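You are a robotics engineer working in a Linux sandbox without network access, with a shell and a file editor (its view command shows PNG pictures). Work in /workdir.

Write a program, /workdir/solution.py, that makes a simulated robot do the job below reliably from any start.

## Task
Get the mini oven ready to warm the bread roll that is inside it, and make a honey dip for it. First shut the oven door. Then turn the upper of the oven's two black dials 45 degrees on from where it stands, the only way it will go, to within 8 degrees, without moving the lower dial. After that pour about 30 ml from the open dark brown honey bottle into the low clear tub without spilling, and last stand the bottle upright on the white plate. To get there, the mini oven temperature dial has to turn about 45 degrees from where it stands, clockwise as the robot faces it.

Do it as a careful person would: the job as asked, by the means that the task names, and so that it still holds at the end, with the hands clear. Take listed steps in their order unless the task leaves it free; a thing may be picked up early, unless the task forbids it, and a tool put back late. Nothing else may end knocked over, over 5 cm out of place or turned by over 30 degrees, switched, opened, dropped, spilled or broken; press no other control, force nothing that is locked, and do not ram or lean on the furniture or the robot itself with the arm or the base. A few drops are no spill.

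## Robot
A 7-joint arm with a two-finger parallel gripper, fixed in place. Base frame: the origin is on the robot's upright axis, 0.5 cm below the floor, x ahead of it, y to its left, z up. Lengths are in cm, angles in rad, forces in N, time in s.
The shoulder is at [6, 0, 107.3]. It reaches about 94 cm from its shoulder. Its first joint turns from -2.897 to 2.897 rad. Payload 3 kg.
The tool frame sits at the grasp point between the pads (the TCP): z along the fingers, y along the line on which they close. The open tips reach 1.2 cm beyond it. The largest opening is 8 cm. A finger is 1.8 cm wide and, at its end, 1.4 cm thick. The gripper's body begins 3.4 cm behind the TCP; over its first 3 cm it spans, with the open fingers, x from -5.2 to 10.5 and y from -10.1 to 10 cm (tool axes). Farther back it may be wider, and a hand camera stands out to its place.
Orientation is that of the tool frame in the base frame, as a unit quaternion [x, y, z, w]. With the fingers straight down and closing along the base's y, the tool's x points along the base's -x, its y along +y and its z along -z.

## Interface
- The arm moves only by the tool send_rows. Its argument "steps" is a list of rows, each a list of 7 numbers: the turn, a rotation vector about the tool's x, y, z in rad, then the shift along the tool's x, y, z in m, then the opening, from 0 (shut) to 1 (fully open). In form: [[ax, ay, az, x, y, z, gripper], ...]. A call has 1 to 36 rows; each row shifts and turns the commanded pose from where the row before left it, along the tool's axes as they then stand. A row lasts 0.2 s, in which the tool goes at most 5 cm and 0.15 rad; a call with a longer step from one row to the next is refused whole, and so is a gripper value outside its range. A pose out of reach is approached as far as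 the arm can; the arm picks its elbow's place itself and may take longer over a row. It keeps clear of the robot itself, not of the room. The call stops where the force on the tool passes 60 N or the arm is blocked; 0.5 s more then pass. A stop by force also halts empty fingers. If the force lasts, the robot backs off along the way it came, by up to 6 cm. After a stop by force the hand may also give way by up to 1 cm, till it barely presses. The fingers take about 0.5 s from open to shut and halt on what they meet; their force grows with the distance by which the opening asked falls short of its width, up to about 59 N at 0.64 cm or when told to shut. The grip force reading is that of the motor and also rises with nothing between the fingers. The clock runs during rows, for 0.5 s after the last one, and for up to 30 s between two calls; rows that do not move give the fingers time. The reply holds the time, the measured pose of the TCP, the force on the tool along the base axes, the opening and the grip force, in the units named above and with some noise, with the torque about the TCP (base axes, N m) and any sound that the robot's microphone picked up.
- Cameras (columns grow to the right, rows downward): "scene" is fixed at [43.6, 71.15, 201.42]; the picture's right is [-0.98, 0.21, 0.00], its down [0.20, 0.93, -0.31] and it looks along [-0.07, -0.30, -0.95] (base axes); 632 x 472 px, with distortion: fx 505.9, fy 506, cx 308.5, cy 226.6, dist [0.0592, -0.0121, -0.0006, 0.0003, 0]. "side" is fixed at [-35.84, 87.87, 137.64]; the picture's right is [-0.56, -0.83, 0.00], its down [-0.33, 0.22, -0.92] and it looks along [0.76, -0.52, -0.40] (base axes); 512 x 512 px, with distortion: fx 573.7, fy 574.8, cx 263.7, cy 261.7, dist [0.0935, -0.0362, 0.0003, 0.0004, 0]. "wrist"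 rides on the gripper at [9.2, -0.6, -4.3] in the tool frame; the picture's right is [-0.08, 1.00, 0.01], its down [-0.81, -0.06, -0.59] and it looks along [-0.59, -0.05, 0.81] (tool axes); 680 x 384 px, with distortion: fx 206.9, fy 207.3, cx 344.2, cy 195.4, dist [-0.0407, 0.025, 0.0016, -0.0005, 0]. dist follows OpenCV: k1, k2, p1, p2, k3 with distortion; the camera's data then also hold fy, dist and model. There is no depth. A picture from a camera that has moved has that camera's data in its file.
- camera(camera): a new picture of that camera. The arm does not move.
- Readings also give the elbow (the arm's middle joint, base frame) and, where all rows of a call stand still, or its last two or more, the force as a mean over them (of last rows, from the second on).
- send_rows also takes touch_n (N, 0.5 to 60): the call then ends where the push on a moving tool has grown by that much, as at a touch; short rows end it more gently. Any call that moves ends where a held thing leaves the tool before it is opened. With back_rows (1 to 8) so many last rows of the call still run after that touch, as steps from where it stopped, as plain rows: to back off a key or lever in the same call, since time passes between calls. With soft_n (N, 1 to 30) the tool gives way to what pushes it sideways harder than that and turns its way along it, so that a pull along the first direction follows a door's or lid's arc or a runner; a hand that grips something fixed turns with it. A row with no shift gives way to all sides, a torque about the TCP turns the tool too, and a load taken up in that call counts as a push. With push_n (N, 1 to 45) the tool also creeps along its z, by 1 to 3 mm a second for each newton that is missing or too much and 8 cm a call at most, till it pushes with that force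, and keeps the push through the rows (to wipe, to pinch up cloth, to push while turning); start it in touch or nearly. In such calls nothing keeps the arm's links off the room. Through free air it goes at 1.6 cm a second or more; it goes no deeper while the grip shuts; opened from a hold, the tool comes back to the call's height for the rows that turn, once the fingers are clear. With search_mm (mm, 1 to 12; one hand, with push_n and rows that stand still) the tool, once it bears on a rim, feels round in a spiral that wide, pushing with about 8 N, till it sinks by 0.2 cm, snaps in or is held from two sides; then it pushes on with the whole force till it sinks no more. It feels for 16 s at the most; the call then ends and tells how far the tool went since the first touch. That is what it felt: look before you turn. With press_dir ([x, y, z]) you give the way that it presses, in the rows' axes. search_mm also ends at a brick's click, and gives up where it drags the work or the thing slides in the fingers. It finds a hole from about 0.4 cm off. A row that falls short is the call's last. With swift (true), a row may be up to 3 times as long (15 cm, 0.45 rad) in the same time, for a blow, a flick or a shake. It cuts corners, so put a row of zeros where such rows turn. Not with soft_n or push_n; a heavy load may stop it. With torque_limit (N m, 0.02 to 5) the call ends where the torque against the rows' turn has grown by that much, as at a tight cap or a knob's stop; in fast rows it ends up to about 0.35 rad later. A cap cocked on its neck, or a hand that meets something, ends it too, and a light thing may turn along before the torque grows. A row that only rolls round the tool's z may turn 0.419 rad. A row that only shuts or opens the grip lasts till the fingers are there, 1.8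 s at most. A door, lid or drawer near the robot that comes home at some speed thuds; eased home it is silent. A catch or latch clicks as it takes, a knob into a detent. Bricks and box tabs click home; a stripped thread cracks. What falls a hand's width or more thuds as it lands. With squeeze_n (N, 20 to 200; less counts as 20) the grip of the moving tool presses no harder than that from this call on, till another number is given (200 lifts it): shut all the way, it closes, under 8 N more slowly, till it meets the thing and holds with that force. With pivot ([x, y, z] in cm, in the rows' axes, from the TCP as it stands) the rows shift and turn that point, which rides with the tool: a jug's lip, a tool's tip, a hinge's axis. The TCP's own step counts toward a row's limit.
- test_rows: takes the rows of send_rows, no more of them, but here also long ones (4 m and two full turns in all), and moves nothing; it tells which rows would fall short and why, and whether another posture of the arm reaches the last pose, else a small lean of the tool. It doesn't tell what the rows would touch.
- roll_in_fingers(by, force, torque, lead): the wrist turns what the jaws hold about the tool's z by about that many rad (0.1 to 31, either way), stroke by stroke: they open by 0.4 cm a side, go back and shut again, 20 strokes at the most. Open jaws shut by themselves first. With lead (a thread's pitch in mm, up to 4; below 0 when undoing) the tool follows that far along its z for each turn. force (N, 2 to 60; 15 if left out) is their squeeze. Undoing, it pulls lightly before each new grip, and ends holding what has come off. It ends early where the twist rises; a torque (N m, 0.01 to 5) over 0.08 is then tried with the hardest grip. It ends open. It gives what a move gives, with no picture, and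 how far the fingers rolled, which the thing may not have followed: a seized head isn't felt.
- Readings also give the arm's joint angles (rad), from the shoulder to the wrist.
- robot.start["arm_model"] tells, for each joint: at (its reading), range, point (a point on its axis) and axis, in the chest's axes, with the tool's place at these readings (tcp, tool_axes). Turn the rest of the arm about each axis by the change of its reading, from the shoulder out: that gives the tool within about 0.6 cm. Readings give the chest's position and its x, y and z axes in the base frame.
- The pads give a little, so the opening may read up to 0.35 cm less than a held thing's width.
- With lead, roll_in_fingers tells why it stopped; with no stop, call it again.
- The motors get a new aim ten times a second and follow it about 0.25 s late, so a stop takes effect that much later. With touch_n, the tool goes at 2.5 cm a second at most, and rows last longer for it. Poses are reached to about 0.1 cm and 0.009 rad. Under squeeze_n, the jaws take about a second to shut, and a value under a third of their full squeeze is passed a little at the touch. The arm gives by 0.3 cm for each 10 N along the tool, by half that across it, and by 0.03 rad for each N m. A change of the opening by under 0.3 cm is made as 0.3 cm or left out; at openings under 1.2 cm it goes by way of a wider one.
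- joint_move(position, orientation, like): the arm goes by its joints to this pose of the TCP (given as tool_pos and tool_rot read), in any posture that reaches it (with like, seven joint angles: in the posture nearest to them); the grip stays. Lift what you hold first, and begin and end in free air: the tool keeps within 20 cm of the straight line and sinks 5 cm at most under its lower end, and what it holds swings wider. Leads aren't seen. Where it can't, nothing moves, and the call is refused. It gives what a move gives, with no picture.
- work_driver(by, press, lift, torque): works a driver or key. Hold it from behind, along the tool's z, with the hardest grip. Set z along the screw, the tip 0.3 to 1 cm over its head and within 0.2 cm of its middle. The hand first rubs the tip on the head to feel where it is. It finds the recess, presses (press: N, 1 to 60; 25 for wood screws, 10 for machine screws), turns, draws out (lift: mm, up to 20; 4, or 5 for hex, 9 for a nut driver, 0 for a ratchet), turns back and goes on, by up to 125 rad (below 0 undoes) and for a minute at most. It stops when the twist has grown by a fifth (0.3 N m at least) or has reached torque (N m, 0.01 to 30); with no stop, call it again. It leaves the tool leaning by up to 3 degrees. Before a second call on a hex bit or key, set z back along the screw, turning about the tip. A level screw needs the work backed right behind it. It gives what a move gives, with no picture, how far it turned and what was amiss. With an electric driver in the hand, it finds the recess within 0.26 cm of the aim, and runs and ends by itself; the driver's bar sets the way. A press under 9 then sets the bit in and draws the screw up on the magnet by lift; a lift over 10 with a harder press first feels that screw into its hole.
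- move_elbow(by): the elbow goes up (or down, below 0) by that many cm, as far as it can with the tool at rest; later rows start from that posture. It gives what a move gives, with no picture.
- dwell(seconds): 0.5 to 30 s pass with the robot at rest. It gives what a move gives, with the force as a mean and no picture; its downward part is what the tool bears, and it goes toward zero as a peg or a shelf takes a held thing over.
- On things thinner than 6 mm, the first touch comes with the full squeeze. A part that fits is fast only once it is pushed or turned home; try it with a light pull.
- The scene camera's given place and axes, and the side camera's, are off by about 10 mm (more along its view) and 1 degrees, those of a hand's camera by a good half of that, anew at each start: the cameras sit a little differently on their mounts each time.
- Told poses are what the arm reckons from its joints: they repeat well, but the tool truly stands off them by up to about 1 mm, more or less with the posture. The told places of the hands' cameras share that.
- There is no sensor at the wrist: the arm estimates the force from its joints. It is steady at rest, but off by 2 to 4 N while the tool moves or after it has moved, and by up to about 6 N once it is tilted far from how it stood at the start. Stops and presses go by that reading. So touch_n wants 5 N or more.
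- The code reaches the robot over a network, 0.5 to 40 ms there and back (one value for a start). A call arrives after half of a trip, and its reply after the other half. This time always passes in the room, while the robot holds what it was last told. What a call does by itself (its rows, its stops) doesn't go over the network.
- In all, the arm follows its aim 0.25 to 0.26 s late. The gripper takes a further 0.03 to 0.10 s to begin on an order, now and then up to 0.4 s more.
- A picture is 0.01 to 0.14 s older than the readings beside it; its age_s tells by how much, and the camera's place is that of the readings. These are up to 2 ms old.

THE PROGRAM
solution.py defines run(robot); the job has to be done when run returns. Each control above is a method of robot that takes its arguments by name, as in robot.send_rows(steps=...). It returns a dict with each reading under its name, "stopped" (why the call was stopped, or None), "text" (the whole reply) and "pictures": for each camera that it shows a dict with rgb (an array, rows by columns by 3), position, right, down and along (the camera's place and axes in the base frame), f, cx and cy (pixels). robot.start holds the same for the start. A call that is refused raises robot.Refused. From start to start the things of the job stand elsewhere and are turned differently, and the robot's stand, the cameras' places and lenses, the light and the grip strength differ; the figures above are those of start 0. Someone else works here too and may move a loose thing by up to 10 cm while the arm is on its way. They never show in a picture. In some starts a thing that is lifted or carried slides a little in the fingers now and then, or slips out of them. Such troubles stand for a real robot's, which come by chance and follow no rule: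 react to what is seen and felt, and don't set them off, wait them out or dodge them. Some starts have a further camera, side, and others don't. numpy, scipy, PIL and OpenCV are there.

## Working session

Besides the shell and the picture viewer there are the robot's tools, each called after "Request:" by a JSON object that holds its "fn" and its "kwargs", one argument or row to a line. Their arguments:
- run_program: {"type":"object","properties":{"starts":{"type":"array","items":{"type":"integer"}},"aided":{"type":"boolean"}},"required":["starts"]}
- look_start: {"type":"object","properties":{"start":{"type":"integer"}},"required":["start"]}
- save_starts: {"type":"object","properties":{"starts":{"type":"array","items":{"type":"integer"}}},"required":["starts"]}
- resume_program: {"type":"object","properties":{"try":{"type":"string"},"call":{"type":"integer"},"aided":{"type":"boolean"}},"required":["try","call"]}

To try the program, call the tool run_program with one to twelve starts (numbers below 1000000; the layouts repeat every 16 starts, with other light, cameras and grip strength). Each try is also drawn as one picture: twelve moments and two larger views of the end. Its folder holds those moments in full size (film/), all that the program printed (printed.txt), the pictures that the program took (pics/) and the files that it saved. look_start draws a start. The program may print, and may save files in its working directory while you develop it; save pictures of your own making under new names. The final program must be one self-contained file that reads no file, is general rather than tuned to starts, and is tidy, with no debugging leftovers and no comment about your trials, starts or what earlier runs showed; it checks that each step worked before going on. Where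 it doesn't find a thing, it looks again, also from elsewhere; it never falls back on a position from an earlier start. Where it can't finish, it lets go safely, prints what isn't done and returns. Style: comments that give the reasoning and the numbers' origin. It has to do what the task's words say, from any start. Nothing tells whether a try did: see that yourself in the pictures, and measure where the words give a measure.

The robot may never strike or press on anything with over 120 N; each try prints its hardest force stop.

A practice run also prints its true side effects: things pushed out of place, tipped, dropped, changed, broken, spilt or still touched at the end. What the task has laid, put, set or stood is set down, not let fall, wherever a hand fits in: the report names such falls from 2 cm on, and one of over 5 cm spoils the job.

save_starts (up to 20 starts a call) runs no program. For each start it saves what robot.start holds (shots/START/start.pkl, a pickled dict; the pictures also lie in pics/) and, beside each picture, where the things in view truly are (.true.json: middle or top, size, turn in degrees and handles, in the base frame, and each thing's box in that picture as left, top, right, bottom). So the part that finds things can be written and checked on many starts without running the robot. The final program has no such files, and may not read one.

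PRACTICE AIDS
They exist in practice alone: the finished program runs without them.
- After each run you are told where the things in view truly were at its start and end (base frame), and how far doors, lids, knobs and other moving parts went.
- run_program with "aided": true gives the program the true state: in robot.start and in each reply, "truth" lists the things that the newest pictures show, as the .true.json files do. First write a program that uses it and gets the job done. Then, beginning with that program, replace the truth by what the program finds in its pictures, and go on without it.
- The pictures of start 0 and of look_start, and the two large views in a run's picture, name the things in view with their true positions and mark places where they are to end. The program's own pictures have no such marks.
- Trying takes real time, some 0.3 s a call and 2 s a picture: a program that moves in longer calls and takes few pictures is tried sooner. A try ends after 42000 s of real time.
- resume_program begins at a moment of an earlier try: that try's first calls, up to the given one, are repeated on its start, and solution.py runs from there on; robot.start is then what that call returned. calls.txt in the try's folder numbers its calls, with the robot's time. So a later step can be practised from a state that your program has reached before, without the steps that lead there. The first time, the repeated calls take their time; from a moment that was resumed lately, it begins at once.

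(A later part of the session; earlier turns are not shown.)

Request:
{"fn": "run_program", "kwargs": {
  "starts": [404,405,406,407,408,409,410,411,412,413,414,415]
}}

```text
start 404: the program ran to its end; ended at 279 s after 197 calls; force stops 0; side effects: none; picture: runs/027_start404/film.png
truly, at the start (base frame, cm): mini oven door middle [8.8, 62.2, 92.6], turned to 88.0 degrees (shut 0.0, open 88.0); mini oven temperature dial middle [32.6, 56.4, 109.2], turned to 0.0 degrees (shut 0.0, open 270.0); honey bottle middle [31.6, 44.3, 98.8], turned 92.0 degrees; portion tub middle [47.1, 30.1, 90.0], turned 115.0 degrees; side plate middle [68.7, 25.9, 88.0], turned 137.0 degrees; toaster browning dial middle [56.0, 40.6, 90.9], turned to 100.0 degrees (shut 0.0, open 250.0)
truly, at the end (base frame, cm): mini oven door middle [16.6, 71.5, 104.3], turned to -0.0 degrees (shut 0.0, open 88.0); mini oven temperature dial middle [32.6, 56.4, 109.2], turned to 44.9 degrees (shut 0.0, open 270.0); honey bottle middle [68.7, 25.8, 96.4], turned 59.0 degrees; portion tub middle [47.1, 30.1, 90.0], turned 115.0 degrees; side plate middle [68.7, 25.9, 88.0], turned 137.0 degrees; toaster browning dial middle [56.0, 40.6, 90.9], turned to 100.0 degrees (shut 0.0, open 250.0); toaster cancel button middle [51.8, 44.5, 90.9], slid to -0.0 (shut 0.0, open 0.2); slice of bread middle [87.5, 11.1, 88.2]; side plate middle [87.5, 11.1, 88.0], turned 140.0 degrees; toaster lever middle [61.1, 51.2, 100.0], slid to -0.0 (shut 0.0, open 7.8); kitchen timer dial middle [83.1, 37.6, 92.1], turned to 0.0 degrees (shut 0.0, open 355.0); kitchen timer middle [83.1, 37.6, 88.8], turned -46.0 degrees; toaster middle [63.1, 53.7, 96.7], turned -40.0 degrees
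truly, parts that move: mini oven door turns from 0 (shut) to 88 (open) degrees: 88 at the start, -0 to 88 on the way, -0 at the end; mini oven temperature dial turns from 0 (shut) to 270 (open) degrees: 0 at the start, 0 to 44.9 on the way, 44.9 at the end; toaster browning dial turns from 0 (shut) to 250 (open) degrees: 100 at the start, 100 to 100 on the way, 100 at the end; mini oven timer dial turns from 0 (shut) to 270 (open) degrees: -0 at the start, -0 to -0 on the way, -0 at the end; toaster lever slides from 0 (shut) to 78 (open) mm: -0 at the start, -0 to -0 on the way, -0 at the end; toaster cancel button slides from 0 (shut) to 2 (open) mm: -0 at the start, -0 to -0 on the way, -0 at the end; kitchen timer dial turns from 0 (shut) to 355 (open) degrees: 0 at the start, 0 to 0 on the way, 0 at the end
Done, with about 27 ml of honey in the tub.

start 405: the program ran to its end; ended at 334 s after 235 calls; force stops 0; side effects: none; picture: runs/027_start405/film.png
truly, at the start (base frame, cm): mini oven door middle [13.7, 65.5, 85.5], turned to 88.0 degrees (shut 0.0, open 88.0); mini oven temperature dial middle [36.0, 56.9, 101.7], turned to 0.0 degrees (shut 0.0, open 270.0); honey bottle middle [28.5, 49.8, 91.6], turned -27.0 degrees; portion tub middle [47.4, 30.8, 88.7], turned 164.0 degrees; side plate middle [68.4, 22.6, 86.8], turned 134.0 degrees
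truly, at the end (base frame, cm): mini oven door middle [22.3, 73.6, 96.9], turned to -0.0 degrees (shut 0.0, open 88.0); mini oven temperature dial middle [36.0, 56.9, 101.7], turned to 45.1 degrees (shut 0.0, open 270.0); honey bottle middle [68.2, 22.6, 95.0], turned -54.0 degrees; portion tub middle [47.4, 30.8, 88.7], turned 164.0 degrees; side plate middle [68.4, 22.6, 86.8], turned 134.0 degrees; toaster browning dial middle [57.3, 39.0, 89.3], turned to 100.0 degrees (shut 0.0, open 250.0); toaster cancel button middle [53.4, 43.7, 89.3], slid to -0.0 (shut 0.0, open 0.2); toaster lever middle [63.0, 48.4, 97.6], slid to -0.0 (shut 0.0, open 7.1); toaster middle [65.2, 50.5, 94.7], turned -47.0 degrees; mini oven timer dial middle [36.0, 56.9, 92.1], turned to -0.0 degrees (shut 0.0, open 270.0); chocolate thins box middle [83.6, 43.2, 96.0], turned -141.0 degrees; slice of bread middle [83.6, 6.3, 87.0]; side plate middle [83.5, 6.2, 86.8], turned 133.0 degrees
truly, parts that move: mini oven door turns from 0 (shut) to 88 (open) degrees: 88 at the start, -0 to 88 on the way, -0 at the end; mini oven temperature dial turns from 0 (shut) to 270 (open) degrees: 0 at the start, 0 to 45.2 on the way, 45.1 at the end; mini oven timer dial turns from 0 (shut) to 270 (open) degrees: -0 at the start, -0 to -0 on the way, -0 at the end; toaster browning dial turns from 0 (shut) to 250 (open) degrees: 100 at the start, 100 to 100 on the way, 100 at the end; toaster cancel button slides from 0 (shut) to 2 (open) mm: -0 at the start, -0 to -0 on the way, -0 at the end; toaster lever slides from 0 (shut) to 71 (open) mm: -0 at the start, -0 to -0 on the way, -0 at the end; kitchen timer dial turns from 0 (shut) to 355 (open) degrees: 0 at the start, 0 to 0 on the way, 0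 at the end
Done, with about 34 ml of honey in the tub.

start 406: the program ran to its end; ended at 295 s after 215 calls; force stops 0; side effects: none; picture: runs/027_start406/film.png
truly, at the start (base frame, cm): mini oven door middle [7.6, 71.2, 82.5], turned to 88.0 degrees (shut 0.0, open 88.0); mini oven temperature dial middle [30.8, 65.6, 98.7], turned to -0.0 degrees (shut 0.0, open 270.0); honey bottle middle [28.0, 61.0, 88.5], turned -88.0 degrees; portion tub middle [46.4, 43.4, 86.7], turned 57.0 degrees; side plate middle [70.0, 42.1, 84.7], turned -150.0 degrees; toaster browning dial middle [55.2, 50.3, 87.3], turned to 100.0 degrees (shut 0.0, open 250.0)
truly, at the end (base frame, cm): mini oven door middle [15.1, 80.3, 93.9], turned to -0.0 degrees (shut 0.0, open 88.0); mini oven temperature dial middle [30.8, 65.6, 98.7], turned to 44.9 degrees (shut 0.0, open 270.0); honey bottle middle [70.3, 42.1, 93.0], turned -116.0 degrees; portion tub middle [46.4, 43.4, 86.7], turned 57.0 degrees; side plate middle [70.0, 42.1, 84.7], turned -150.0 degrees; toaster browning dial middle [55.2, 50.3, 87.3], turned to 100.0 degrees (shut 0.0, open 250.0); slice of bread middle [86.0, 21.9, 85.0]; side plate middle [86.0, 21.9, 84.7], turned 141.0 degrees; toaster cancel button middle [50.9, 54.3, 87.3], slid to -0.0 (shut 0.0, open 0.2); toaster lever middle [60.0, 60.8, 95.4], slid to -0.0 (shut 0.0, open 7.0); toaster middle [62.0, 63.2, 92.5], turned -39.0 degrees; kitchen timer dial middle [83.8, 56.8, 88.7], turned to 0.0 degrees (shut 0.0, open 355.0)
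truly, parts that move: mini oven door turns from 0 (shut) to 88 (open) degrees: 88 at the start, -0 to 88 on the way, -0 at the end; mini oven temperature dial turns from 0 (shut) to 270 (open) degrees: -0 at the start, -0 to 44.9 on the way, 44.9 at the end; toaster browning dial turns from 0 (shut) to 250 (open) degrees: 100 at the start, 100 to 100 on the way, 100 at the end; mini oven timer dial turns from 0 (shut) to 270 (open) degrees: -0 at the start, -0 to -0 on the way, -0 at the end; toaster lever slides from 0 (shut) to 70 (open) mm: -0 at the start, -0 to -0 on the way, -0 at the end; toaster cancel button slides from 0 (shut) to 2 (open) mm: -0 at the start, -0 to -0 on the way, -0 at the end; kitchen timer dial turns from 0 (shut) to 355 (open) degrees: 0 at the start, 0 to 0 on the way, 0 at the end
Done, with about 36 ml of honey in the tub.

start 407: the program ran to its end; ended at 325 s after 242 calls; force stops 0; side effects: none; picture: runs/027_start407/film.png
truly, at the start (base frame, cm): mini oven door middle [34.1, 64.7, 88.7], turned to 88.0 degrees (shut 0.0, open 88.0); mini oven temperature dial middle [45.3, 42.1, 105.8], turned to -0.0 degrees (shut 0.0, open 270.0); honey bottle middle [49.9, 33.9, 95.1], turned 27.0 degrees; portion tub middle [37.6, 14.1, 93.2], turned 91.0 degrees; side plate middle [48.2, -6.8, 91.1], turned -79.0 degrees; toaster lever middle [60.2, 16.3, 104.2], slid to -0.0 (shut 0.0, open 8.5); toaster middle [63.4, 16.3, 100.7], turned -90.0 degrees; toaster browning dial middle [48.8, 13.1, 94.3], turned to 100.0 degrees (shut 0.0, open 250.0); toaster cancel button middle [49.1, 19.3, 94.3], slid to -0.0 (shut 0.0, open 0.2); mini oven timer dial middle [45.3, 42.1, 95.7], turned to -0.0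 degrees (shut 0.0, open 270.0); toaster plug middle [88.8, 6.2, 109.7], turned -90.0 degrees
truly, at the end (base frame, cm): mini oven door middle [46.6, 64.8, 100.8], turned to -0.0 degrees (shut 0.0, open 88.0); mini oven temperature dial middle [45.3, 42.1, 105.8], turned to 45.0 degrees (shut 0.0, open 270.0); honey bottle middle [48.3, -6.8, 99.8], turned -109.0 degrees; portion tub middle [37.6, 14.1, 93.2], turned 91.0 degrees; side plate middle [48.2, -6.8, 91.1], turned -79.0 degrees; toaster browning dial middle [48.8, 13.1, 94.3], turned to 100.0 degrees (shut 0.0, open 250.0); toaster cancel button middle [49.1, 19.3, 94.3], slid to -0.0 (shut 0.0, open 0.2); toaster lever middle [60.2, 16.3, 104.2], slid to -0.0 (shut 0.0, open 8.5); toaster middle [63.4, 16.3, 100.7], turned -90.0 degrees; mini oven timer dial middle [45.3, 42.1, 95.7], turned to -0.0 degrees (shut 0.0, open 270.0); kitchen timer dial middle [67.7, -12.7, 95.0], turned to 0.0 degrees (shut 0.0, open 355.0); kitchen timer middle [67.7, -12.7, 91.9], turned -120.0 degrees
truly, parts that move: mini oven door turns from 0 (shut) to 88 (open) degrees: 88 at the start, -0 to 88 on the way, -0 at the end; mini oven temperature dial turns from 0 (shut) to 270 (open) degrees: -0 at the start, -0 to 45 on the way, 45 at the end; toaster lever slides from 0 (shut) to 85 (open) mm: -0 at the start, -0 to -0 on the way, -0 at the end; toaster browning dial turns from 0 (shut) to 250 (open) degrees: 100 at the start, 100 to 100 on the way, 100 at the end; toaster cancel button slides from 0 (shut) to 2 (open) mm: -0 at the start, -0 to -0 on the way, -0 at the end; mini oven timer dial turns from 0 (shut) to 270 (open) degrees: -0 at the start, -0 to -0 on the way, -0 at the end; kitchen timer dial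 turns from 0 (shut) to 355 (open) degrees: 0 at the start, 0 to 0 on the way, 0 at the end
Done, with about 34 ml of honey in the tub.

start 408: the program ran to its end; ended at 362 s after 250 calls; force stops 0; side effects: none; picture: runs/027_start408/film.png
truly, at the start (base frame, cm): mini oven door middle [10.6, 66.2, 84.3], turned to 88.0 degrees (shut 0.0, open 88.0); mini oven temperature dial middle [33.9, 60.7, 100.5], turned to -0.0 degrees (shut 0.0, open 270.0); honey bottle middle [35.9, 51.2, 90.3], turned 42.0 degrees; portion tub middle [52.5, 40.5, 88.5], turned -16.0 degrees; side plate middle [70.2, 32.2, 86.5], turned 154.0 degrees
truly, at the end (base frame, cm): mini oven door middle [18.1, 75.3, 95.7], turned to -0.0 degrees (shut 0.0, open 88.0); mini oven temperature dial middle [33.9, 60.7, 100.5], turned to 44.7 degrees (shut 0.0, open 270.0); honey bottle middle [70.2, 32.4, 94.8], turned 6.0 degrees; portion tub middle [52.5, 40.5, 88.5], turned -16.0 degrees; side plate middle [70.2, 32.2, 86.5], turned 154.0 degrees; toaster browning dial middle [56.8, 45.3, 89.2], turned to 100.0 degrees (shut 0.0, open 250.0); toaster cancel button middle [52.6, 49.3, 89.2], slid to -0.0 (shut 0.0, open 0.2); toaster lever middle [61.7, 55.9, 97.8], slid to -0.0 (shut 0.0, open 7.4); toaster middle [63.7, 58.4, 94.7], turned -39.0 degrees; mini oven timer dial middle [33.9, 60.7, 90.8], turned to -0.0 degrees (shut 0.0, open 270.0); macadamia pouch middle [83.8, 53.9, 97.3], turned -132.0 degrees
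truly, parts that move: mini oven door turns from 0 (shut) to 88 (open) degrees: 88 at the start, -0 to 88 on the way, -0 at the end; mini oven temperature dial turns from 0 (shut) to 270 (open) degrees: -0 at the start, -0 to 44.7 on the way, 44.7 at the end; mini oven timer dial turns from 0 (shut) to 270 (open) degrees: -0 at the start, -0 to -0 on the way, -0 at the end; toaster browning dial turns from 0 (shut) to 250 (open) degrees: 100 at the start, 100 to 100 on the way, 100 at the end; toaster lever slides from 0 (shut) to 74 (open) mm: -0 at the start, -0 to -0 on the way, -0 at the end; toaster cancel button slides from 0 (shut) to 2 (open) mm: -0 at the start, -0 to -0 on the way, -0 at the end; kitchen timer dial turns from 0 (shut) to 355 (open) degrees: 0 at the start, 0 to 0 on the way, 0 at the end
Done, with about 31 ml of honey in the tub.

start 409: the program ran to its end; ended at 287 s after 207 calls; force stops 0; side effects: none; picture: runs/027_start409/film.png
truly, at the start (base frame, cm): mini oven door middle [21.4, 66.8, 86.1], turned to 88.0 degrees (shut 0.0, open 88.0); mini oven temperature dial middle [43.5, 56.4, 102.7], turned to -0.0 degrees (shut 0.0, open 270.0); honey bottle middle [39.1, 47.8, 92.3], turned -80.0 degrees; portion tub middle [56.0, 25.2, 90.4], turned -23.0 degrees; side plate middle [73.6, 19.6, 88.4], turned 119.0 degrees; toaster browning dial middle [65.9, 36.4, 91.4], turned to 100.0 degrees (shut 0.0, open 250.0)
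truly, at the end (base frame, cm): mini oven door middle [30.8, 74.4, 97.8], turned to -0.0 degrees (shut 0.0, open 88.0); mini oven temperature dial middle [43.5, 56.4, 102.7], turned to 45.0 degrees (shut 0.0, open 270.0); honey bottle middle [73.8, 19.6, 96.8], turned -104.0 degrees; portion tub middle [56.0, 25.2, 90.4], turned -23.0 degrees; side plate middle [73.6, 19.6, 88.4], turned 119.0 degrees; toaster browning dial middle [65.9, 36.4, 91.4], turned to 100.0 degrees (shut 0.0, open 250.0); toaster cancel button middle [62.1, 41.6, 91.4], slid to -0.0 (shut 0.0, open 0.2); toaster lever middle [72.1, 45.6, 100.9], slid to -0.0 (shut 0.0, open 8.1); toaster middle [74.4, 47.5, 97.5], turned -51.0 degrees; kitchen timer dial middle [91.5, 29.0, 92.0], turned to 0.0 degrees (shut 0.0, open 355.0); mini oven timer dial middle [43.5, 56.4, 92.8], turned to -0.0 degrees (shut 0.0, open 270.0)
truly, parts that move: mini oven door turns from 0 (shut) to 88 (open) degrees: 88 at the start, -0 to 88 on the way, -0 at the end; mini oven temperature dial turns from 0 (shut) to 270 (open) degrees: -0 at the start, -0 to 45 on the way, 45 at the end; toaster browning dial turns from 0 (shut) to 250 (open) degrees: 100 at the start, 100 to 100 on the way, 100 at the end; mini oven timer dial turns from 0 (shut) to 270 (open) degrees: -0 at the start, -0 to -0 on the way, -0 at the end; toaster cancel button slides from 0 (shut) to 2 (open) mm: -0 at the start, -0 to -0 on the way, -0 at the end; toaster lever slides from 0 (shut) to 81 (open) mm: -0 at the start, -0 to -0 on the way, -0 at the end; kitchen timer dial turns from 0 (shut) to 355 (open) degrees: 0 at the start, 0 to 0 on the way, 0 at the end
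Done, with about 33 ml of honey in the tub.

start 410: the program ran to its end; ended at 277 s after 202 calls; force stops 0; side effects: none; picture: runs/027_start410/film.png
truly, at the start (base frame, cm): mini oven door middle [18.5, 64.6, 87.1], turned to 88.0 degrees (shut 0.0, open 88.0); mini oven temperature dial middle [40.4, 54.6, 103.5], turned to 0.0 degrees (shut 0.0, open 270.0); honey bottle middle [35.1, 50.8, 93.3], turned 62.0 degrees; portion tub middle [47.1, 34.2, 89.2], turned -30.0 degrees; side plate middle [68.1, 13.4, 87.2], turned 46.0 degrees
truly, at the end (base frame, cm): mini oven door middle [27.6, 72.2, 98.7], turned to -0.0 degrees (shut 0.0, open 88.0); mini oven temperature dial middle [40.4, 54.6, 103.5], turned to 45.1 degrees (shut 0.0, open 270.0); honey bottle middle [67.9, 13.3, 95.5], turned 5.0 degrees; portion tub middle [47.1, 34.2, 89.2], turned -30.0 degrees; side plate middle [68.2, 13.4, 87.2], turned 46.0 degrees; toaster browning dial middle [60.9, 35.6, 89.8], turned to 100.0 degrees (shut 0.0, open 250.0); toaster cancel button middle [57.3, 40.4, 89.8], slid to -0.0 (shut 0.0, open 0.2); toaster lever middle [67.1, 44.6, 98.1], slid to -0.0 (shut 0.0, open 7.2); slice of bread middle [85.4, 1.0, 87.5]; toaster middle [69.4, 46.5, 95.2], turned -50.0 degrees; side plate middle [85.3, 0.9, 87.2], turned 130.0 degrees
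truly, parts that move: mini oven door turns from 0 (shut) to 88 (open) degrees: 88 at the start, 0 to 88 on the way, -0 at the end; mini oven temperature dial turns from 0 (shut) to 270 (open) degrees: 0 at the start, 0 to 45.1 on the way, 45.1 at the end; mini oven timer dial turns from 0 (shut) to 270 (open) degrees: -0 at the start, -0 to -0 on the way, -0 at the end; toaster browning dial turns from 0 (shut) to 250 (open) degrees: 100 at the start, 100 to 100 on the way, 100 at the end; toaster cancel button slides from 0 (shut) to 2 (open) mm: -0 at the start, -0 to -0 on the way, -0 at the end; toaster lever slides from 0 (shut) to 72 (open) mm: -0 at the start, -0 to -0 on the way, -0 at the end; kitchen timer dial turns from 0 (shut) to 355 (open) degrees: 0 at the start, 0 to 0 on the way, 0 at the end
Done, with about 34 ml of honey in the tub.

start 411: the program ran to its end; ended at 301 s after 217 calls; force stops 0; side effects: none; picture: runs/027_start411/film.png
truly, at the start (base frame, cm): mini oven door middle [22.0, 63.3, 83.3], turned to 88.0 degrees (shut 0.0, open 88.0); mini oven temperature dial middle [43.5, 53.2, 99.4], turned to 0.0 degrees (shut 0.0, open 270.0); honey bottle middle [48.4, 45.0, 89.3], turned 32.0 degrees; portion tub middle [51.1, 29.7, 87.5], turned -153.0 degrees; side plate middle [75.8, 19.7, 85.5], turned -108.0 degrees; toaster browning dial middle [63.6, 34.4, 88.0], turned to 100.0 degrees (shut 0.0, open 250.0)
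truly, at the end (base frame, cm): mini oven door middle [31.1, 70.7, 94.7], turned to -0.0 degrees (shut 0.0, open 88.0); mini oven temperature dial middle [43.5, 53.2, 99.4], turned to 45.0 degrees (shut 0.0, open 270.0); honey bottle middle [75.7, 19.8, 93.7], turned -46.0 degrees; portion tub middle [51.1, 29.7, 87.5], turned -153.0 degrees; side plate middle [75.7, 19.7, 85.5], turned -108.0 degrees; toaster browning dial middle [63.6, 34.4, 88.0], turned to 100.0 degrees (shut 0.0, open 250.0); toaster cancel button middle [60.4, 38.9, 88.0], slid to -0.0 (shut 0.0, open 0.2); toaster lever middle [69.8, 42.9, 96.1], slid to -0.0 (shut 0.0, open 6.9); slice of bread middle [87.2, -0.5, 85.8]; side plate middle [87.1, -0.5, 85.5], turned 129.0 degrees; toaster middle [72.0, 44.7, 93.2], turned -51.0 degrees; jar lid middle [99.6, 19.5, 97.3], turned -40.0 degrees
truly, parts that move: mini oven door turns from 0 (shut) to 88 (open) degrees: 88 at the start, -0 to 88 on the way, -0 at the end; mini oven temperature dial turns from 0 (shut) to 270 (open) degrees: 0 at the start, 0 to 45 on the way, 45 at the end; toaster browning dial turns from 0 (shut) to 250 (open) degrees: 100 at the start, 100 to 100 on the way, 100 at the end; mini oven timer dial turns from 0 (shut) to 270 (open) degrees: -0 at the start, -0 to -0 on the way, -0 at the end; toaster cancel button slides from 0 (shut) to 2 (open) mm: -0 at the start, -0 to -0 on the way, -0 at the end; toaster lever slides from 0 (shut) to 69 (open) mm: -0 at the start, -0 to -0 on the way, -0 at the end; kitchen timer dial turns from 0 (shut) to 355 (open) degrees: 0 at the start, 0 to 0 on the way, 0 at the end
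Done, with about 29 ml of honey in the tub.

start 412: the program ran to its end; ended at 290 s after 214 calls; force stops 0; side effects: none; picture: runs/027_start412/film.png
truly, at the start (base frame, cm): mini oven door middle [12.9, 63.3, 86.9], turned to 88.0 degrees (shut 0.0, open 88.0); mini oven temperature dial middle [35.5, 53.9, 103.6], turned to -0.0 degrees (shut 0.0, open 270.0); honey bottle middle [41.1, 47.9, 93.2], turned 111.0 degrees; portion tub middle [49.5, 28.9, 89.5], turned -105.0 degrees; side plate middle [65.8, 17.9, 87.4], turned -144.0 degrees; toaster lever middle [62.8, 44.5, 98.5], slid to -0.0 (shut 0.0, open 7.3); toaster browning dial middle [56.0, 34.5, 90.1], turned to 100.0 degrees (shut 0.0, open 250.0); toaster middle [65.3, 46.7, 95.5], turned -48.0 degrees; jug cap middle [84.4, 38.3, 106.2], turned 60.0 degrees
truly, at the end (base frame, cm): mini oven door middle [22.0, 71.4, 98.7], turned to -0.0 degrees (shut 0.0, open 88.0); mini oven temperature dial middle [35.5, 53.9, 103.6], turned to 44.6 degrees (shut 0.0, open 270.0); honey bottle middle [65.5, 17.9, 95.9], turned 33.0 degrees; portion tub middle [49.5, 28.9, 89.5], turned -105.0 degrees; side plate middle [65.8, 17.9, 87.4], turned -144.0 degrees; toaster browning dial middle [56.0, 34.5, 90.1], turned to 100.0 degrees (shut 0.0, open 250.0); toaster lever middle [62.8, 44.5, 98.5], slid to -0.0 (shut 0.0, open 7.3); slice of bread middle [82.9, 0.9, 87.7]; side plate middle [82.9, 0.8, 87.4], turned 132.0 degrees; toaster middle [65.3, 46.7, 95.5], turned -48.0 degrees; kitchen timer dial middle [84.8, 27.1, 91.5], turned to 0.0 degrees (shut 0.0, open 355.0)
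truly, parts that move: mini oven door turns from 0 (shut) to 88 (open) degrees: 88 at the start, -0 to 88 on the way, -0 at the end; mini oven temperature dial turns from 0 (shut) to 270 (open) degrees: -0 at the start, -0 to 44.6 on the way, 44.6 at the end; toaster lever slides from 0 (shut) to 73 (open) mm: -0 at the start, -0 to -0 on the way, -0 at the end; toaster browning dial turns from 0 (shut) to 250 (open) degrees: 100 at the start, 100 to 100 on the way, 100 at the end; mini oven timer dial turns from 0 (shut) to 270 (open) degrees: -0 at the start, -0 to -0 on the way, -0 at the end; toaster cancel button slides from 0 (shut) to 2 (open) mm: -0 at the start, -0 to -0 on the way, -0 at the end; kitchen timer dial turns from 0 (shut) to 355 (open) degrees: 0 at the start, 0 to 0 on the way, 0 at the end
Done, with about 25 ml of honey in the tub.

start 413: the program ran to its end; ended at 283 s after 179 calls; force stops 0; side effects: none; picture: runs/027_start413/film.png
truly, at the start (base frame, cm): mini oven door middle [19.7, 63.9, 87.9], turned to 88.0 degrees (shut 0.0, open 88.0); mini oven temperature dial middle [42.2, 53.2, 104.9], turned to -0.0 degrees (shut 0.0, open 270.0); honey bottle middle [41.0, 44.5, 94.3], turned 87.0 degrees; portion tub middle [54.0, 31.4, 92.3], turned -66.0 degrees; side plate middle [76.4, 18.1, 90.3], turned -37.0 degrees; toaster browning dial middle [62.2, 32.5, 93.0], turned to 100.0 degrees (shut 0.0, open 250.0); toaster lever middle [69.5, 42.1, 101.8], slid to -0.0 (shut 0.0, open 7.6)
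truly, at the end (base frame, cm): mini oven door middle [29.3, 71.6, 99.9], turned to -0.0 degrees (shut 0.0, open 88.0); mini oven temperature dial middle [42.2, 53.2, 104.9], turned to 44.7 degrees (shut 0.0, open 270.0); honey bottle middle [75.9, 18.3, 98.9], turned 69.0 degrees; portion tub middle [54.0, 31.4, 92.3], turned -66.0 degrees; side plate middle [76.4, 18.1, 90.3], turned -37.0 degrees; toaster browning dial middle [62.2, 32.5, 93.0], turned to 100.0 degrees (shut 0.0, open 250.0); toaster cancel button middle [58.8, 37.3, 93.0], slid to -0.0 (shut 0.0, open 0.2); toaster lever middle [69.5, 42.1, 101.8], slid to -0.0 (shut 0.0, open 7.6); slice of bread middle [87.7, -3.3, 90.6]; side plate middle [87.7, -3.4, 90.3], turned 129.0 degrees; kitchen timer dial middle [92.4, 21.7, 93.8], turned to 0.0 degrees (shut 0.0, open 355.0); toaster middle [72.1, 44.2, 98.7], turned -51.0 degrees; kitchen timer middle [92.4, 21.7, 90.9], turned -32.0 degrees
truly, parts that move: mini oven door turns from 0 (shut) to 88 (open) degrees: 88 at the start, -0 to 88 on the way, -0 at the end; mini oven temperature dial turns from 0 (shut) to 270 (open) degrees: -0 at the start, -0 to 44.7 on the way, 44.7 at the end; toaster browning dial turns from 0 (shut) to 250 (open) degrees: 100 at the start, 100 to 100 on the way, 100 at the end; toaster lever slides from 0 (shut) to 76 (open) mm: -0 at the start, -0 to -0 on the way, -0 at the end; mini oven timer dial turns from 0 (shut) to 270 (open) degrees: -0 at the start, -0 to -0 on the way, -0 at the end; toaster cancel button slides from 0 (shut) to 2 (open) mm: -0 at the start, -0 to -0 on the way, -0 at the end; kitchen timer dial turns from 0 (shut) to 355 (open) degrees: 0 at the start, 0 to 0 on the way, 0 at the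 end
Done, with about 38 ml of honey in the tub.

start 414: the program ran to its end; ended at 294 s after 210 calls; force stops 0; side effects: none; picture: runs/027_start414/film.png
truly, at the start (base frame, cm): mini oven door middle [16.0, 67.7, 84.9], turned to 88.0 degrees (shut 0.0, open 88.0); mini oven temperature dial middle [38.9, 60.8, 101.2], turned to 0.0 degrees (shut 0.0, open 270.0); honey bottle middle [42.6, 53.5, 91.0], turned 55.0 degrees; portion tub middle [52.2, 39.4, 89.1], turned 33.0 degrees; side plate middle [67.7, 24.6, 87.1], turned 60.0 degrees
truly, at the end (base frame, cm): mini oven door middle [24.0, 76.4, 96.4], turned to -0.0 degrees (shut 0.0, open 88.0); mini oven temperature dial middle [38.9, 60.8, 101.2], turned to 44.5 degrees (shut 0.0, open 270.0); honey bottle middle [67.6, 24.6, 95.4], turned -14.0 degrees; portion tub middle [52.2, 39.4, 89.1], turned 33.0 degrees; side plate middle [67.7, 24.6, 87.1], turned 60.0 degrees; toaster browning dial middle [61.4, 44.3, 90.1], turned to 100.0 degrees (shut 0.0, open 250.0); toaster cancel button middle [57.2, 48.7, 90.1], slid to -0.0 (shut 0.0, open 0.2); toaster lever middle [66.5, 54.3, 99.3], slid to -0.0 (shut 0.0, open 7.9); toaster middle [68.6, 56.6, 96.1], turned -43.0 degrees
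truly, parts that move: mini oven door turns from 0 (shut) to 88 (open) degrees: 88 at the start, -0 to 88 on the way, -0 at the end; mini oven temperature dial turns from 0 (shut) to 270 (open) degrees: 0 at the start, 0 to 44.5 on the way, 44.5 at the end; mini oven timer dial turns from 0 (shut) to 270 (open) degrees: -0 at the start, -0 to -0 on the way, -0 at the end; toaster browning dial turns from 0 (shut) to 250 (open) degrees: 100 at the start, 100 to 100 on the way, 100 at the end; toaster lever slides from 0 (shut) to 79 (open) mm: -0 at the start, -0 to -0 on the way, -0 at the end; toaster cancel button slides from 0 (shut) to 2 (open) mm: -0 at the start, -0 to -0 on the way, -0 at the end; kitchen timer dial turns from 0 (shut) to 355 (open) degrees: 0 at the start, 0 to 0 on the way, 0 at the end
Done, with about 32 ml of honey in the tub.

start 415: the program ran to its end; ended at 256 s after 179 calls; force stops 0; side effects: none; picture: runs/027_start415/film.png
truly, at the start (base frame, cm): mini oven door middle [24.1, 68.9, 92.1], turned to 88.0 degrees (shut 0.0, open 88.0); mini oven temperature dial middle [37.0, 48.5, 108.4], turned to -0.0 degrees (shut 0.0, open 270.0); honey bottle middle [39.9, 40.5, 98.2], turned 119.0 degrees; portion tub middle [34.5, 24.9, 88.9], turned 140.0 degrees; side plate middle [42.7, 2.6, 86.9], turned -175.0 degrees; mini oven timer dial middle [37.0, 48.5, 98.7], turned to -0.0 degrees (shut 0.0, open 270.0)
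truly, at the end (base frame, cm): mini oven door middle [36.0, 70.2, 103.6], turned to -0.0 degrees (shut 0.0, open 88.0); mini oven temperature dial middle [37.0, 48.5, 108.4], turned to 45.3 degrees (shut 0.0, open 270.0); honey bottle middle [42.7, 2.5, 95.2], turned 29.0 degrees; portion tub middle [34.5, 24.9, 88.9], turned 140.0 degrees; side plate middle [42.7, 2.6, 86.9], turned -175.0 degrees; toaster browning dial middle [43.8, 21.2, 89.6], turned to 100.0 degrees (shut 0.0, open 250.0); toaster lever middle [53.8, 25.5, 98.1], slid to -0.0 (shut 0.0, open 7.3); toaster middle [56.7, 25.8, 95.1], turned -84.0 degrees; mini oven timer dial middle [37.0, 48.5, 98.7], turned to -0.0 degrees (shut 0.0, open 270.0); kitchen timer dial middle [60.8, 5.6, 90.4], turned to 0.0 degrees (shut 0.0, open 355.0); kitchen timer middle [60.8, 5.6, 87.5], turned -112.0 degrees
truly, parts that move: mini oven door turns from 0 (shut) to 88 (open) degrees: 88 at the start, -0 to 88 on the way, -0 at the end; mini oven temperature dial turns from 0 (shut) to 270 (open) degrees: -0 at the start, -0 to 45.3 on the way, 45.3 at the end; mini oven timer dial turns from 0 (shut) to 270 (open) degrees: -0 at the start, -0 to -0 on the way, -0 at the end; toaster lever slides from 0 (shut) to 73 (open) mm: -0 at the start, -0 to -0 on the way, -0 at the end; toaster browning dial turns from 0 (shut) to 250 (open) degrees: 100 at the start, 100 to 100 on the way, 100 at the end; kitchen timer dial turns from 0 (shut) to 355 (open) degrees: 0 at the start, 0 to 0 on the way, 0 at the end; toaster cancel button slides from 0 (shut) to 2 (open) mm: -0 at the start, -0 to -0 on the way, -0 at the end
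Done, with about 31 ml of honey in the tub.
```

```bash
cd /workdir
cat > dev/t027.txt <<'E'
027_start404:47.1,30.1,90.0 027_start405:47.4,30.8,88.7 027_start406:46.4,43.4,86.7 027_start407:37.6,14.1,93.2 027_start408:52.5,40.5,88.5 027_start409:56.0,25.2,90.4 027_start410:47.1,34.2,89.2 027_start411:51.1,29.7,87.5 027_start412:49.5,28.9,89.5 027_start413:54.0,31.4,92.3 027_start414:52.2,39.4,89.1 027_start415:34.5,24.9,88.9
E
python3 dev/lev2.py $(cat dev/t027.txt)
```

```text
(no output)
```

View /workdir/viz/b.png

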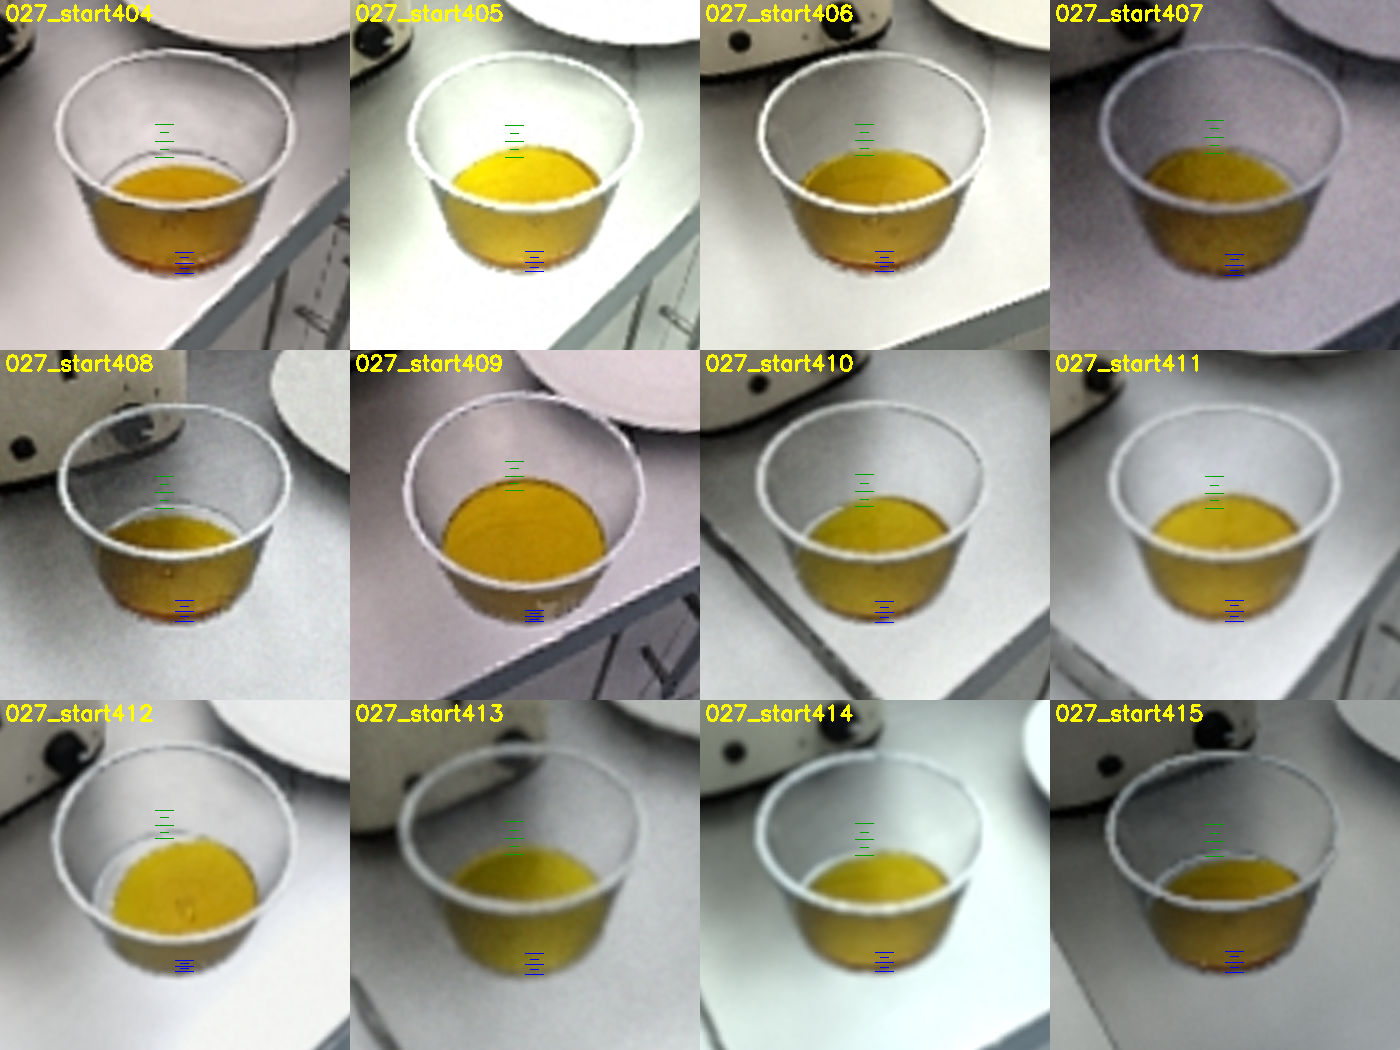

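```bash
cd /workdir && cat dev/h9.py; cat dev/hook.py; sed -n '1,3p;88,135p' runs/027_start413/calls.txt | cut -c1-150
```

```text
exec(open('/workdir/dev/off.py').read())
def PicL(l):
    p=Pic(l);arm=Arm(Fake(0));p.arm_balls=arm_balls(arm.kin,l['joints'],np.vstack([finger_balls(l['width']),bottle_balls(l['held'],l['k']['scale'])]))[:2];return p
for run in sys.argv[1:]:
    L=load(run);I=[i for i,l in enumerate(L) if l['tag'].startswith('dose')];k=Kitchen(**L[I[0]]['k']);l=L[I[0]-1];h=Heap(k,PicL(l),apply(l['tool']@l['held'],BOTTLE_HEIGHT*k.scale*UP));o=[];T=0
    for i in I:
        p=PicL(L[i]);t=time.process_time();o.append(h.measure(p));T=time.process_time()-t
    print(run[9:],np.round(o[-6:],1),L[I[-1]]['tag'],'off %.1f t %.3f'%((h.doubt[h.agreement.argmax()]/20)**.5,T))


import pickle
np.set_printoptions(precision=2, suppress=True, linewidth=200)
Base=Job;base_run=run;OUT=open('dev.txt','w')
def note(*a): print(*a,file=OUT,flush=True)
def foot(t): return np.array([*t["centre"][:2], t["foot_top_z"][0]])
class Job(Base):
    def __init__(s,robot):
        global J;J=s
        Base.__init__(s,robot);s.log=[];s.tr={};s.tag='';s.truth(robot.start)
        sw=s.arm.swing
        def swing(g,q):
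            t=s.arm.reply['time'];q0=s.arm.joints;sw(g,q);note('  swing dev %.2f len %.2f t %.1f'%(np.abs(s.arm.joints-q).max(),np.abs(q0-q).max(),s.arm.reply['time']-t))
        s.arm.swing=swing
        jw=s.arm.jaws
        def jaws(w,squeeze=200):
            jw(w,squeeze)
            if w==0: note('  jaws',s.arm.width,'/s %.2f'%(s.arm.width/s.k.scale),s.arm.reply['grip_force'],s.arm.reply['force'])
        s.arm.jaws=jaws
    def truth(s,r):
        for t in r.get('truth') or []:
            o=s.tr.get(t['name'])
            if t['name']=='side plate' and o and np.linalg.norm(np.subtract(t['centre'],o['centre']))>13: continue
            s.tr[t['name']]=t
    def picture(s,c):
        import sys
        load = NOTHING if s.held is None else bottle_balls(s.held, s.k.scale)
        r=s.robot.camera(camera=c);s.truth(r);f=sys._getframe(1);tag=[]
        while f.f_code.co_name!='run': tag.append(f.f_code.co_name);f=f.f_back
        s.log.append(dict(tag=s.tag or '.'.join(t for t in tag[::-1] if t not in('look','seek')),cam=c,tool=s.arm.tool,width=s.arm.width,joints=s.arm.joints,truth=dict(s.tr),time=s.arm.reply['time'],held=s.held,force=s.arm.reply.get('mean force'),k=dict(vars(s.k))))
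        return Picture(c,r["pictures"][c],s.arm,load)
    def approach(s,c,what):
        w=Base.approach(s,c,what);note('approach',what,w.detail,s.arm.reply['time'],s.planner.least[0]);return w
    def onward(s,c):
        w=Base.onward(s,c);note('onward',w and w.detail,s.planner.least[0]);return w
    def let_go(s):
        print('SLIP',s.arm.reply['time'],s.arm.reply['stopped'],s.arm.width,s.k.local((s.arm.tool@s.held)[:3,3]));Base.let_go(s)
DEBUG=[];_sup=support;_min=minimize;_meas=Heap.measure
def support(k,d,p):
    r=_sup(k,d,p);DEBUG.append((r,k));return r
def minimize(*a,**k):
    global FUN
    r=_min(*a,**k);FUN=r.fun;return r
def meas(h,p):
    r=_meas(h,p);J.log[-1]['k']=dict(vars(h.k));t=np.degrees(np.arccos((J.arm.tool@J.held)[2,2]));J.log[-1]['tag']='dose %.1f %.0f'%(t,h.ml)
    note('  dose %.1f ml %.1f'%(t,h.ml),False,'vis %.2f f %.2f'%(h.past_arm(p).mean(),0));return r
Heap.measure=meas
def wrap(name,field,true):
    f=globals()[name]
    def g(k,ps):
        DEBUG.clear();r=f(k,ps);sc,tr=[d[0] for d in DEBUG],[d[1] for d in DEBUG];t=J.tr.get(true);v=getattr(k,field)
        other=max([a for a,b in zip(sc,tr) if not r or np.linalg.norm(getattr(b,field)-v)>1],default=0)
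        e=(10*(v-foot(t))@k.oven[:3,:3]).round() if t and r else np.round(v,1) if field=='door' else ''
        note(name,len(J.log),r,'%.2f/%.2f'%(max(sc,default=0),other),k.local(v).round(1) if r and field!='door' else '',e)
        if not r: print('MISS',name,len(J.log))
        return r
    globals()[name]=g
for a in (('find_bottle','bottle','honey bottle'),('find_tub','tub','portion tub'),('find_plate','plate','side plate'),('find_door','door',''),('find_toaster','toaster',''),('find_oven','hinge','')): wrap(*a)
_da=dial_angle
def dial_angle(k,p,c):
    r=_da(k,p,c);t=J.tr.get('mini oven door');e=''
    if t: u=unit(t['axis']);e=(10*(k.at(DIAL)-t['pivot']-np.column_stack([u,np.cross(UP,u),UP])@[18.1,-.35,17.05]*J.tr['side plate']['size'][0]/20)@k.oven[:3,:3]).round()
    note('dial',r,FUN,e);return r
def run(robot):
    pickle.dump(dict(robot.start),open('start.pkl','wb'))
    try: base_run(robot)
    finally: pickle.dump(J.log,open('log.pkl','wb'))
1 1.1 s send_rows
2 1.2 s camera
3 6.6 s joint_move
88 166.8 s camera
89 167.1 s camera
90 167.3 s camera
91 167.5 s camera
92 168.7 s send_rows
93 169.6 s send_rows
94 170.6 s dwell
95 170.6 s camera
96 170.9 s camera
97 171.1 s camera
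98 171.4 s camera
99 172.5 s send_rows
100 173.4 s send_rows
101 174.4 s dwell
102 174.5 s camera
103 174.7 s camera
104 175.0 s camera
105 175.2 s camera
106 176.3 s send_rows
107 177.3 s send_rows
108 178.3 s dwell
109 178.3 s camera
110 178.5 s camera
111 178.8 s camera
112 179.0 s camera
113 180.2 s send_rows
114 181.2 s send_rows
115 182.2 s dwell
116 182.2 s camera
117 182.4 s camera
118 182.7 s camera
119 182.9 s camera
120 183.2 s camera
121 184.3 s send_rows
122 186.4 s dwell
123 186.4 s camera
124 187.5 s send_rows
125 188.5 s dwell
126 188.6 s camera
127 188.8 s camera
128 189.1 s camera
129 189.3 s camera
130 189.6 s camera
131 189.8 s camera
132 190.1 s camera
133 190.3 s camera
134 190.5 s camera
135 190.8 s camera
```

```bash
cd /workdir && for r in runs/021_*; do echo ${r#runs/021_}; grep '^nod' $r/dev.txt | grep -v '0.0: 0.0 0.0 0.0 0.0$'; grep -h ml $r/printed.txt | head -1; done
```

```text
start220
nod 90.0 0.0: 0.4 0.9 0.7 0.7
nod 91.2 2.3: 2.4 2.4 2.3 2.3
nod 93.0 8.2: 10.0 11.6 13.4 14.8 16.6 18.6 20.0 21.9 23.7
ml 33.4
start224
nod 84.9 0.0: 0.9 1.0 0.9 1.0
nod 87.0 2.1: 3.4 4.5 5.8 7.2 8.6 10.1 12.1 13.4 15.6 16.8 17.4 17.4 17.4 17.8
nod 87.7 21.2: 21.2 21.4 22.8
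ml 34.8
start225
nod 86.9 0.0: 1.6 2.2 2.4 2.6 2.6
nod 88.5 4.0: 4.0 3.9 3.9 8.2 10.1 12.6 15.7 17.5 19.3 19.3 19.3 19.3
nod 88.9 24.1: 25.0 26.3
ml 35.7
start226
nod 89.4 0.0: 0.2 0.2 0.3 0.3
nod 91.6 1.6: 2.2 2.8 4.2 6.1 8.2 8.5 10.0 11.2 12.2 13.1 13.9 12.3
nod 92.6 12.3: 12.7 13.7 14.7 16.0 16.7 17.3 17.6 16.6
nod 93.9 16.6: 18.9 18.9 18.9 18.9
nod 94.7 20.0: 22.3 22.8
nod 95.9 21.8: 24.6
nod 96.5 22.3: 24.4
Stopped: only 22 ml of honey are to be seen in the tub. Not done: pour the honey, stand the bottle on the plate.
start227
start230
nod 86.6 0.0: 1.1 1.6 2.1 2.2 2.2 2.2
nod 88.3 3.0: 4.0 5.3 6.9 8.2 9.6 10.6 11.1 11.1 11.1
nod 89.8 14.0: 14.8 16.0 16.8 19.3 20.6 22.4 24.1
ml 31.0
start231
nod 88.2 0.0: 1.0 1.5 1.6 1.6 1.6
nod 90.1 2.8: 3.0 3.0 5.3 7.7 9.4 10.9 12.4 14.2 15.4 15.4 15.4 15.4
nod 91.2 20.5: 20.7 21.5 22.5
ml 34.5
start235
nod 86.6 0.0: 0.7 0.9 0.9 0.9
nod 88.2 1.9: 3.0 3.6 4.0 4.0 4.0
nod 89.6 6.7: 7.2 9.2 10.7 12.7 15.0 17.3 19.2 21.4 23.6
ml 29.9
start237
nod 86.4 0.5: 1.3 1.7 1.9 1.9 1.9
nod 88.3 3.5: 3.6 3.9 6.7 8.5 10.3 12.2 12.2 12.2 12.0
nod 89.6 16.4: 16.2 17.3 19.8 21.8 23.2
ml 38.2
start99
nod 85.5 0.0: 1.1 1.3 1.5 1.5
nod 86.9 3.5: 4.2 4.2 5.0 4.6
nod 88.5 7.7: 10.3 12.1 15.3 17.0 18.7 20.2 21.9 23.4
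ml 30.3
```

Request:
{"fn": "save_starts", "kwargs": {
  "starts": [404,405,406,407,408,409,410,411,412,413,414,415]
}}

```text
shots/404: start.pkl, pics/000_scene.true.json, pics/000_wrist.true.json, pics/000_side.true.json
shots/405: start.pkl, pics/000_scene.true.json, pics/000_wrist.true.json, pics/000_side.true.json
shots/406: start.pkl, pics/000_scene.true.json, pics/000_wrist.true.json, pics/000_side.true.json
shots/407: start.pkl, pics/000_scene.true.json, pics/000_wrist.true.json, pics/000_side.true.json
shots/408: start.pkl, pics/000_scene.true.json, pics/000_wrist.true.json, pics/000_side.true.json
shots/409: start.pkl, pics/000_scene.true.json, pics/000_wrist.true.json, pics/000_side.true.json
shots/410: start.pkl, pics/000_scene.true.json, pics/000_wrist.true.json, pics/000_side.true.json
shots/411: start.pkl, pics/000_scene.true.json, pics/000_wrist.true.json, pics/000_side.true.json
shots/412: start.pkl, pics/000_scene.true.json, pics/000_wrist.true.json, pics/000_side.true.json
shots/413: start.pkl, pics/000_scene.true.json, pics/000_wrist.true.json, pics/000_side.true.json
shots/414: start.pkl, pics/000_scene.true.json, pics/000_wrist.true.json, pics/000_side.true.json
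shots/415: start.pkl, pics/000_scene.true.json, pics/000_wrist.true.json, pics/000_side.true.json
```

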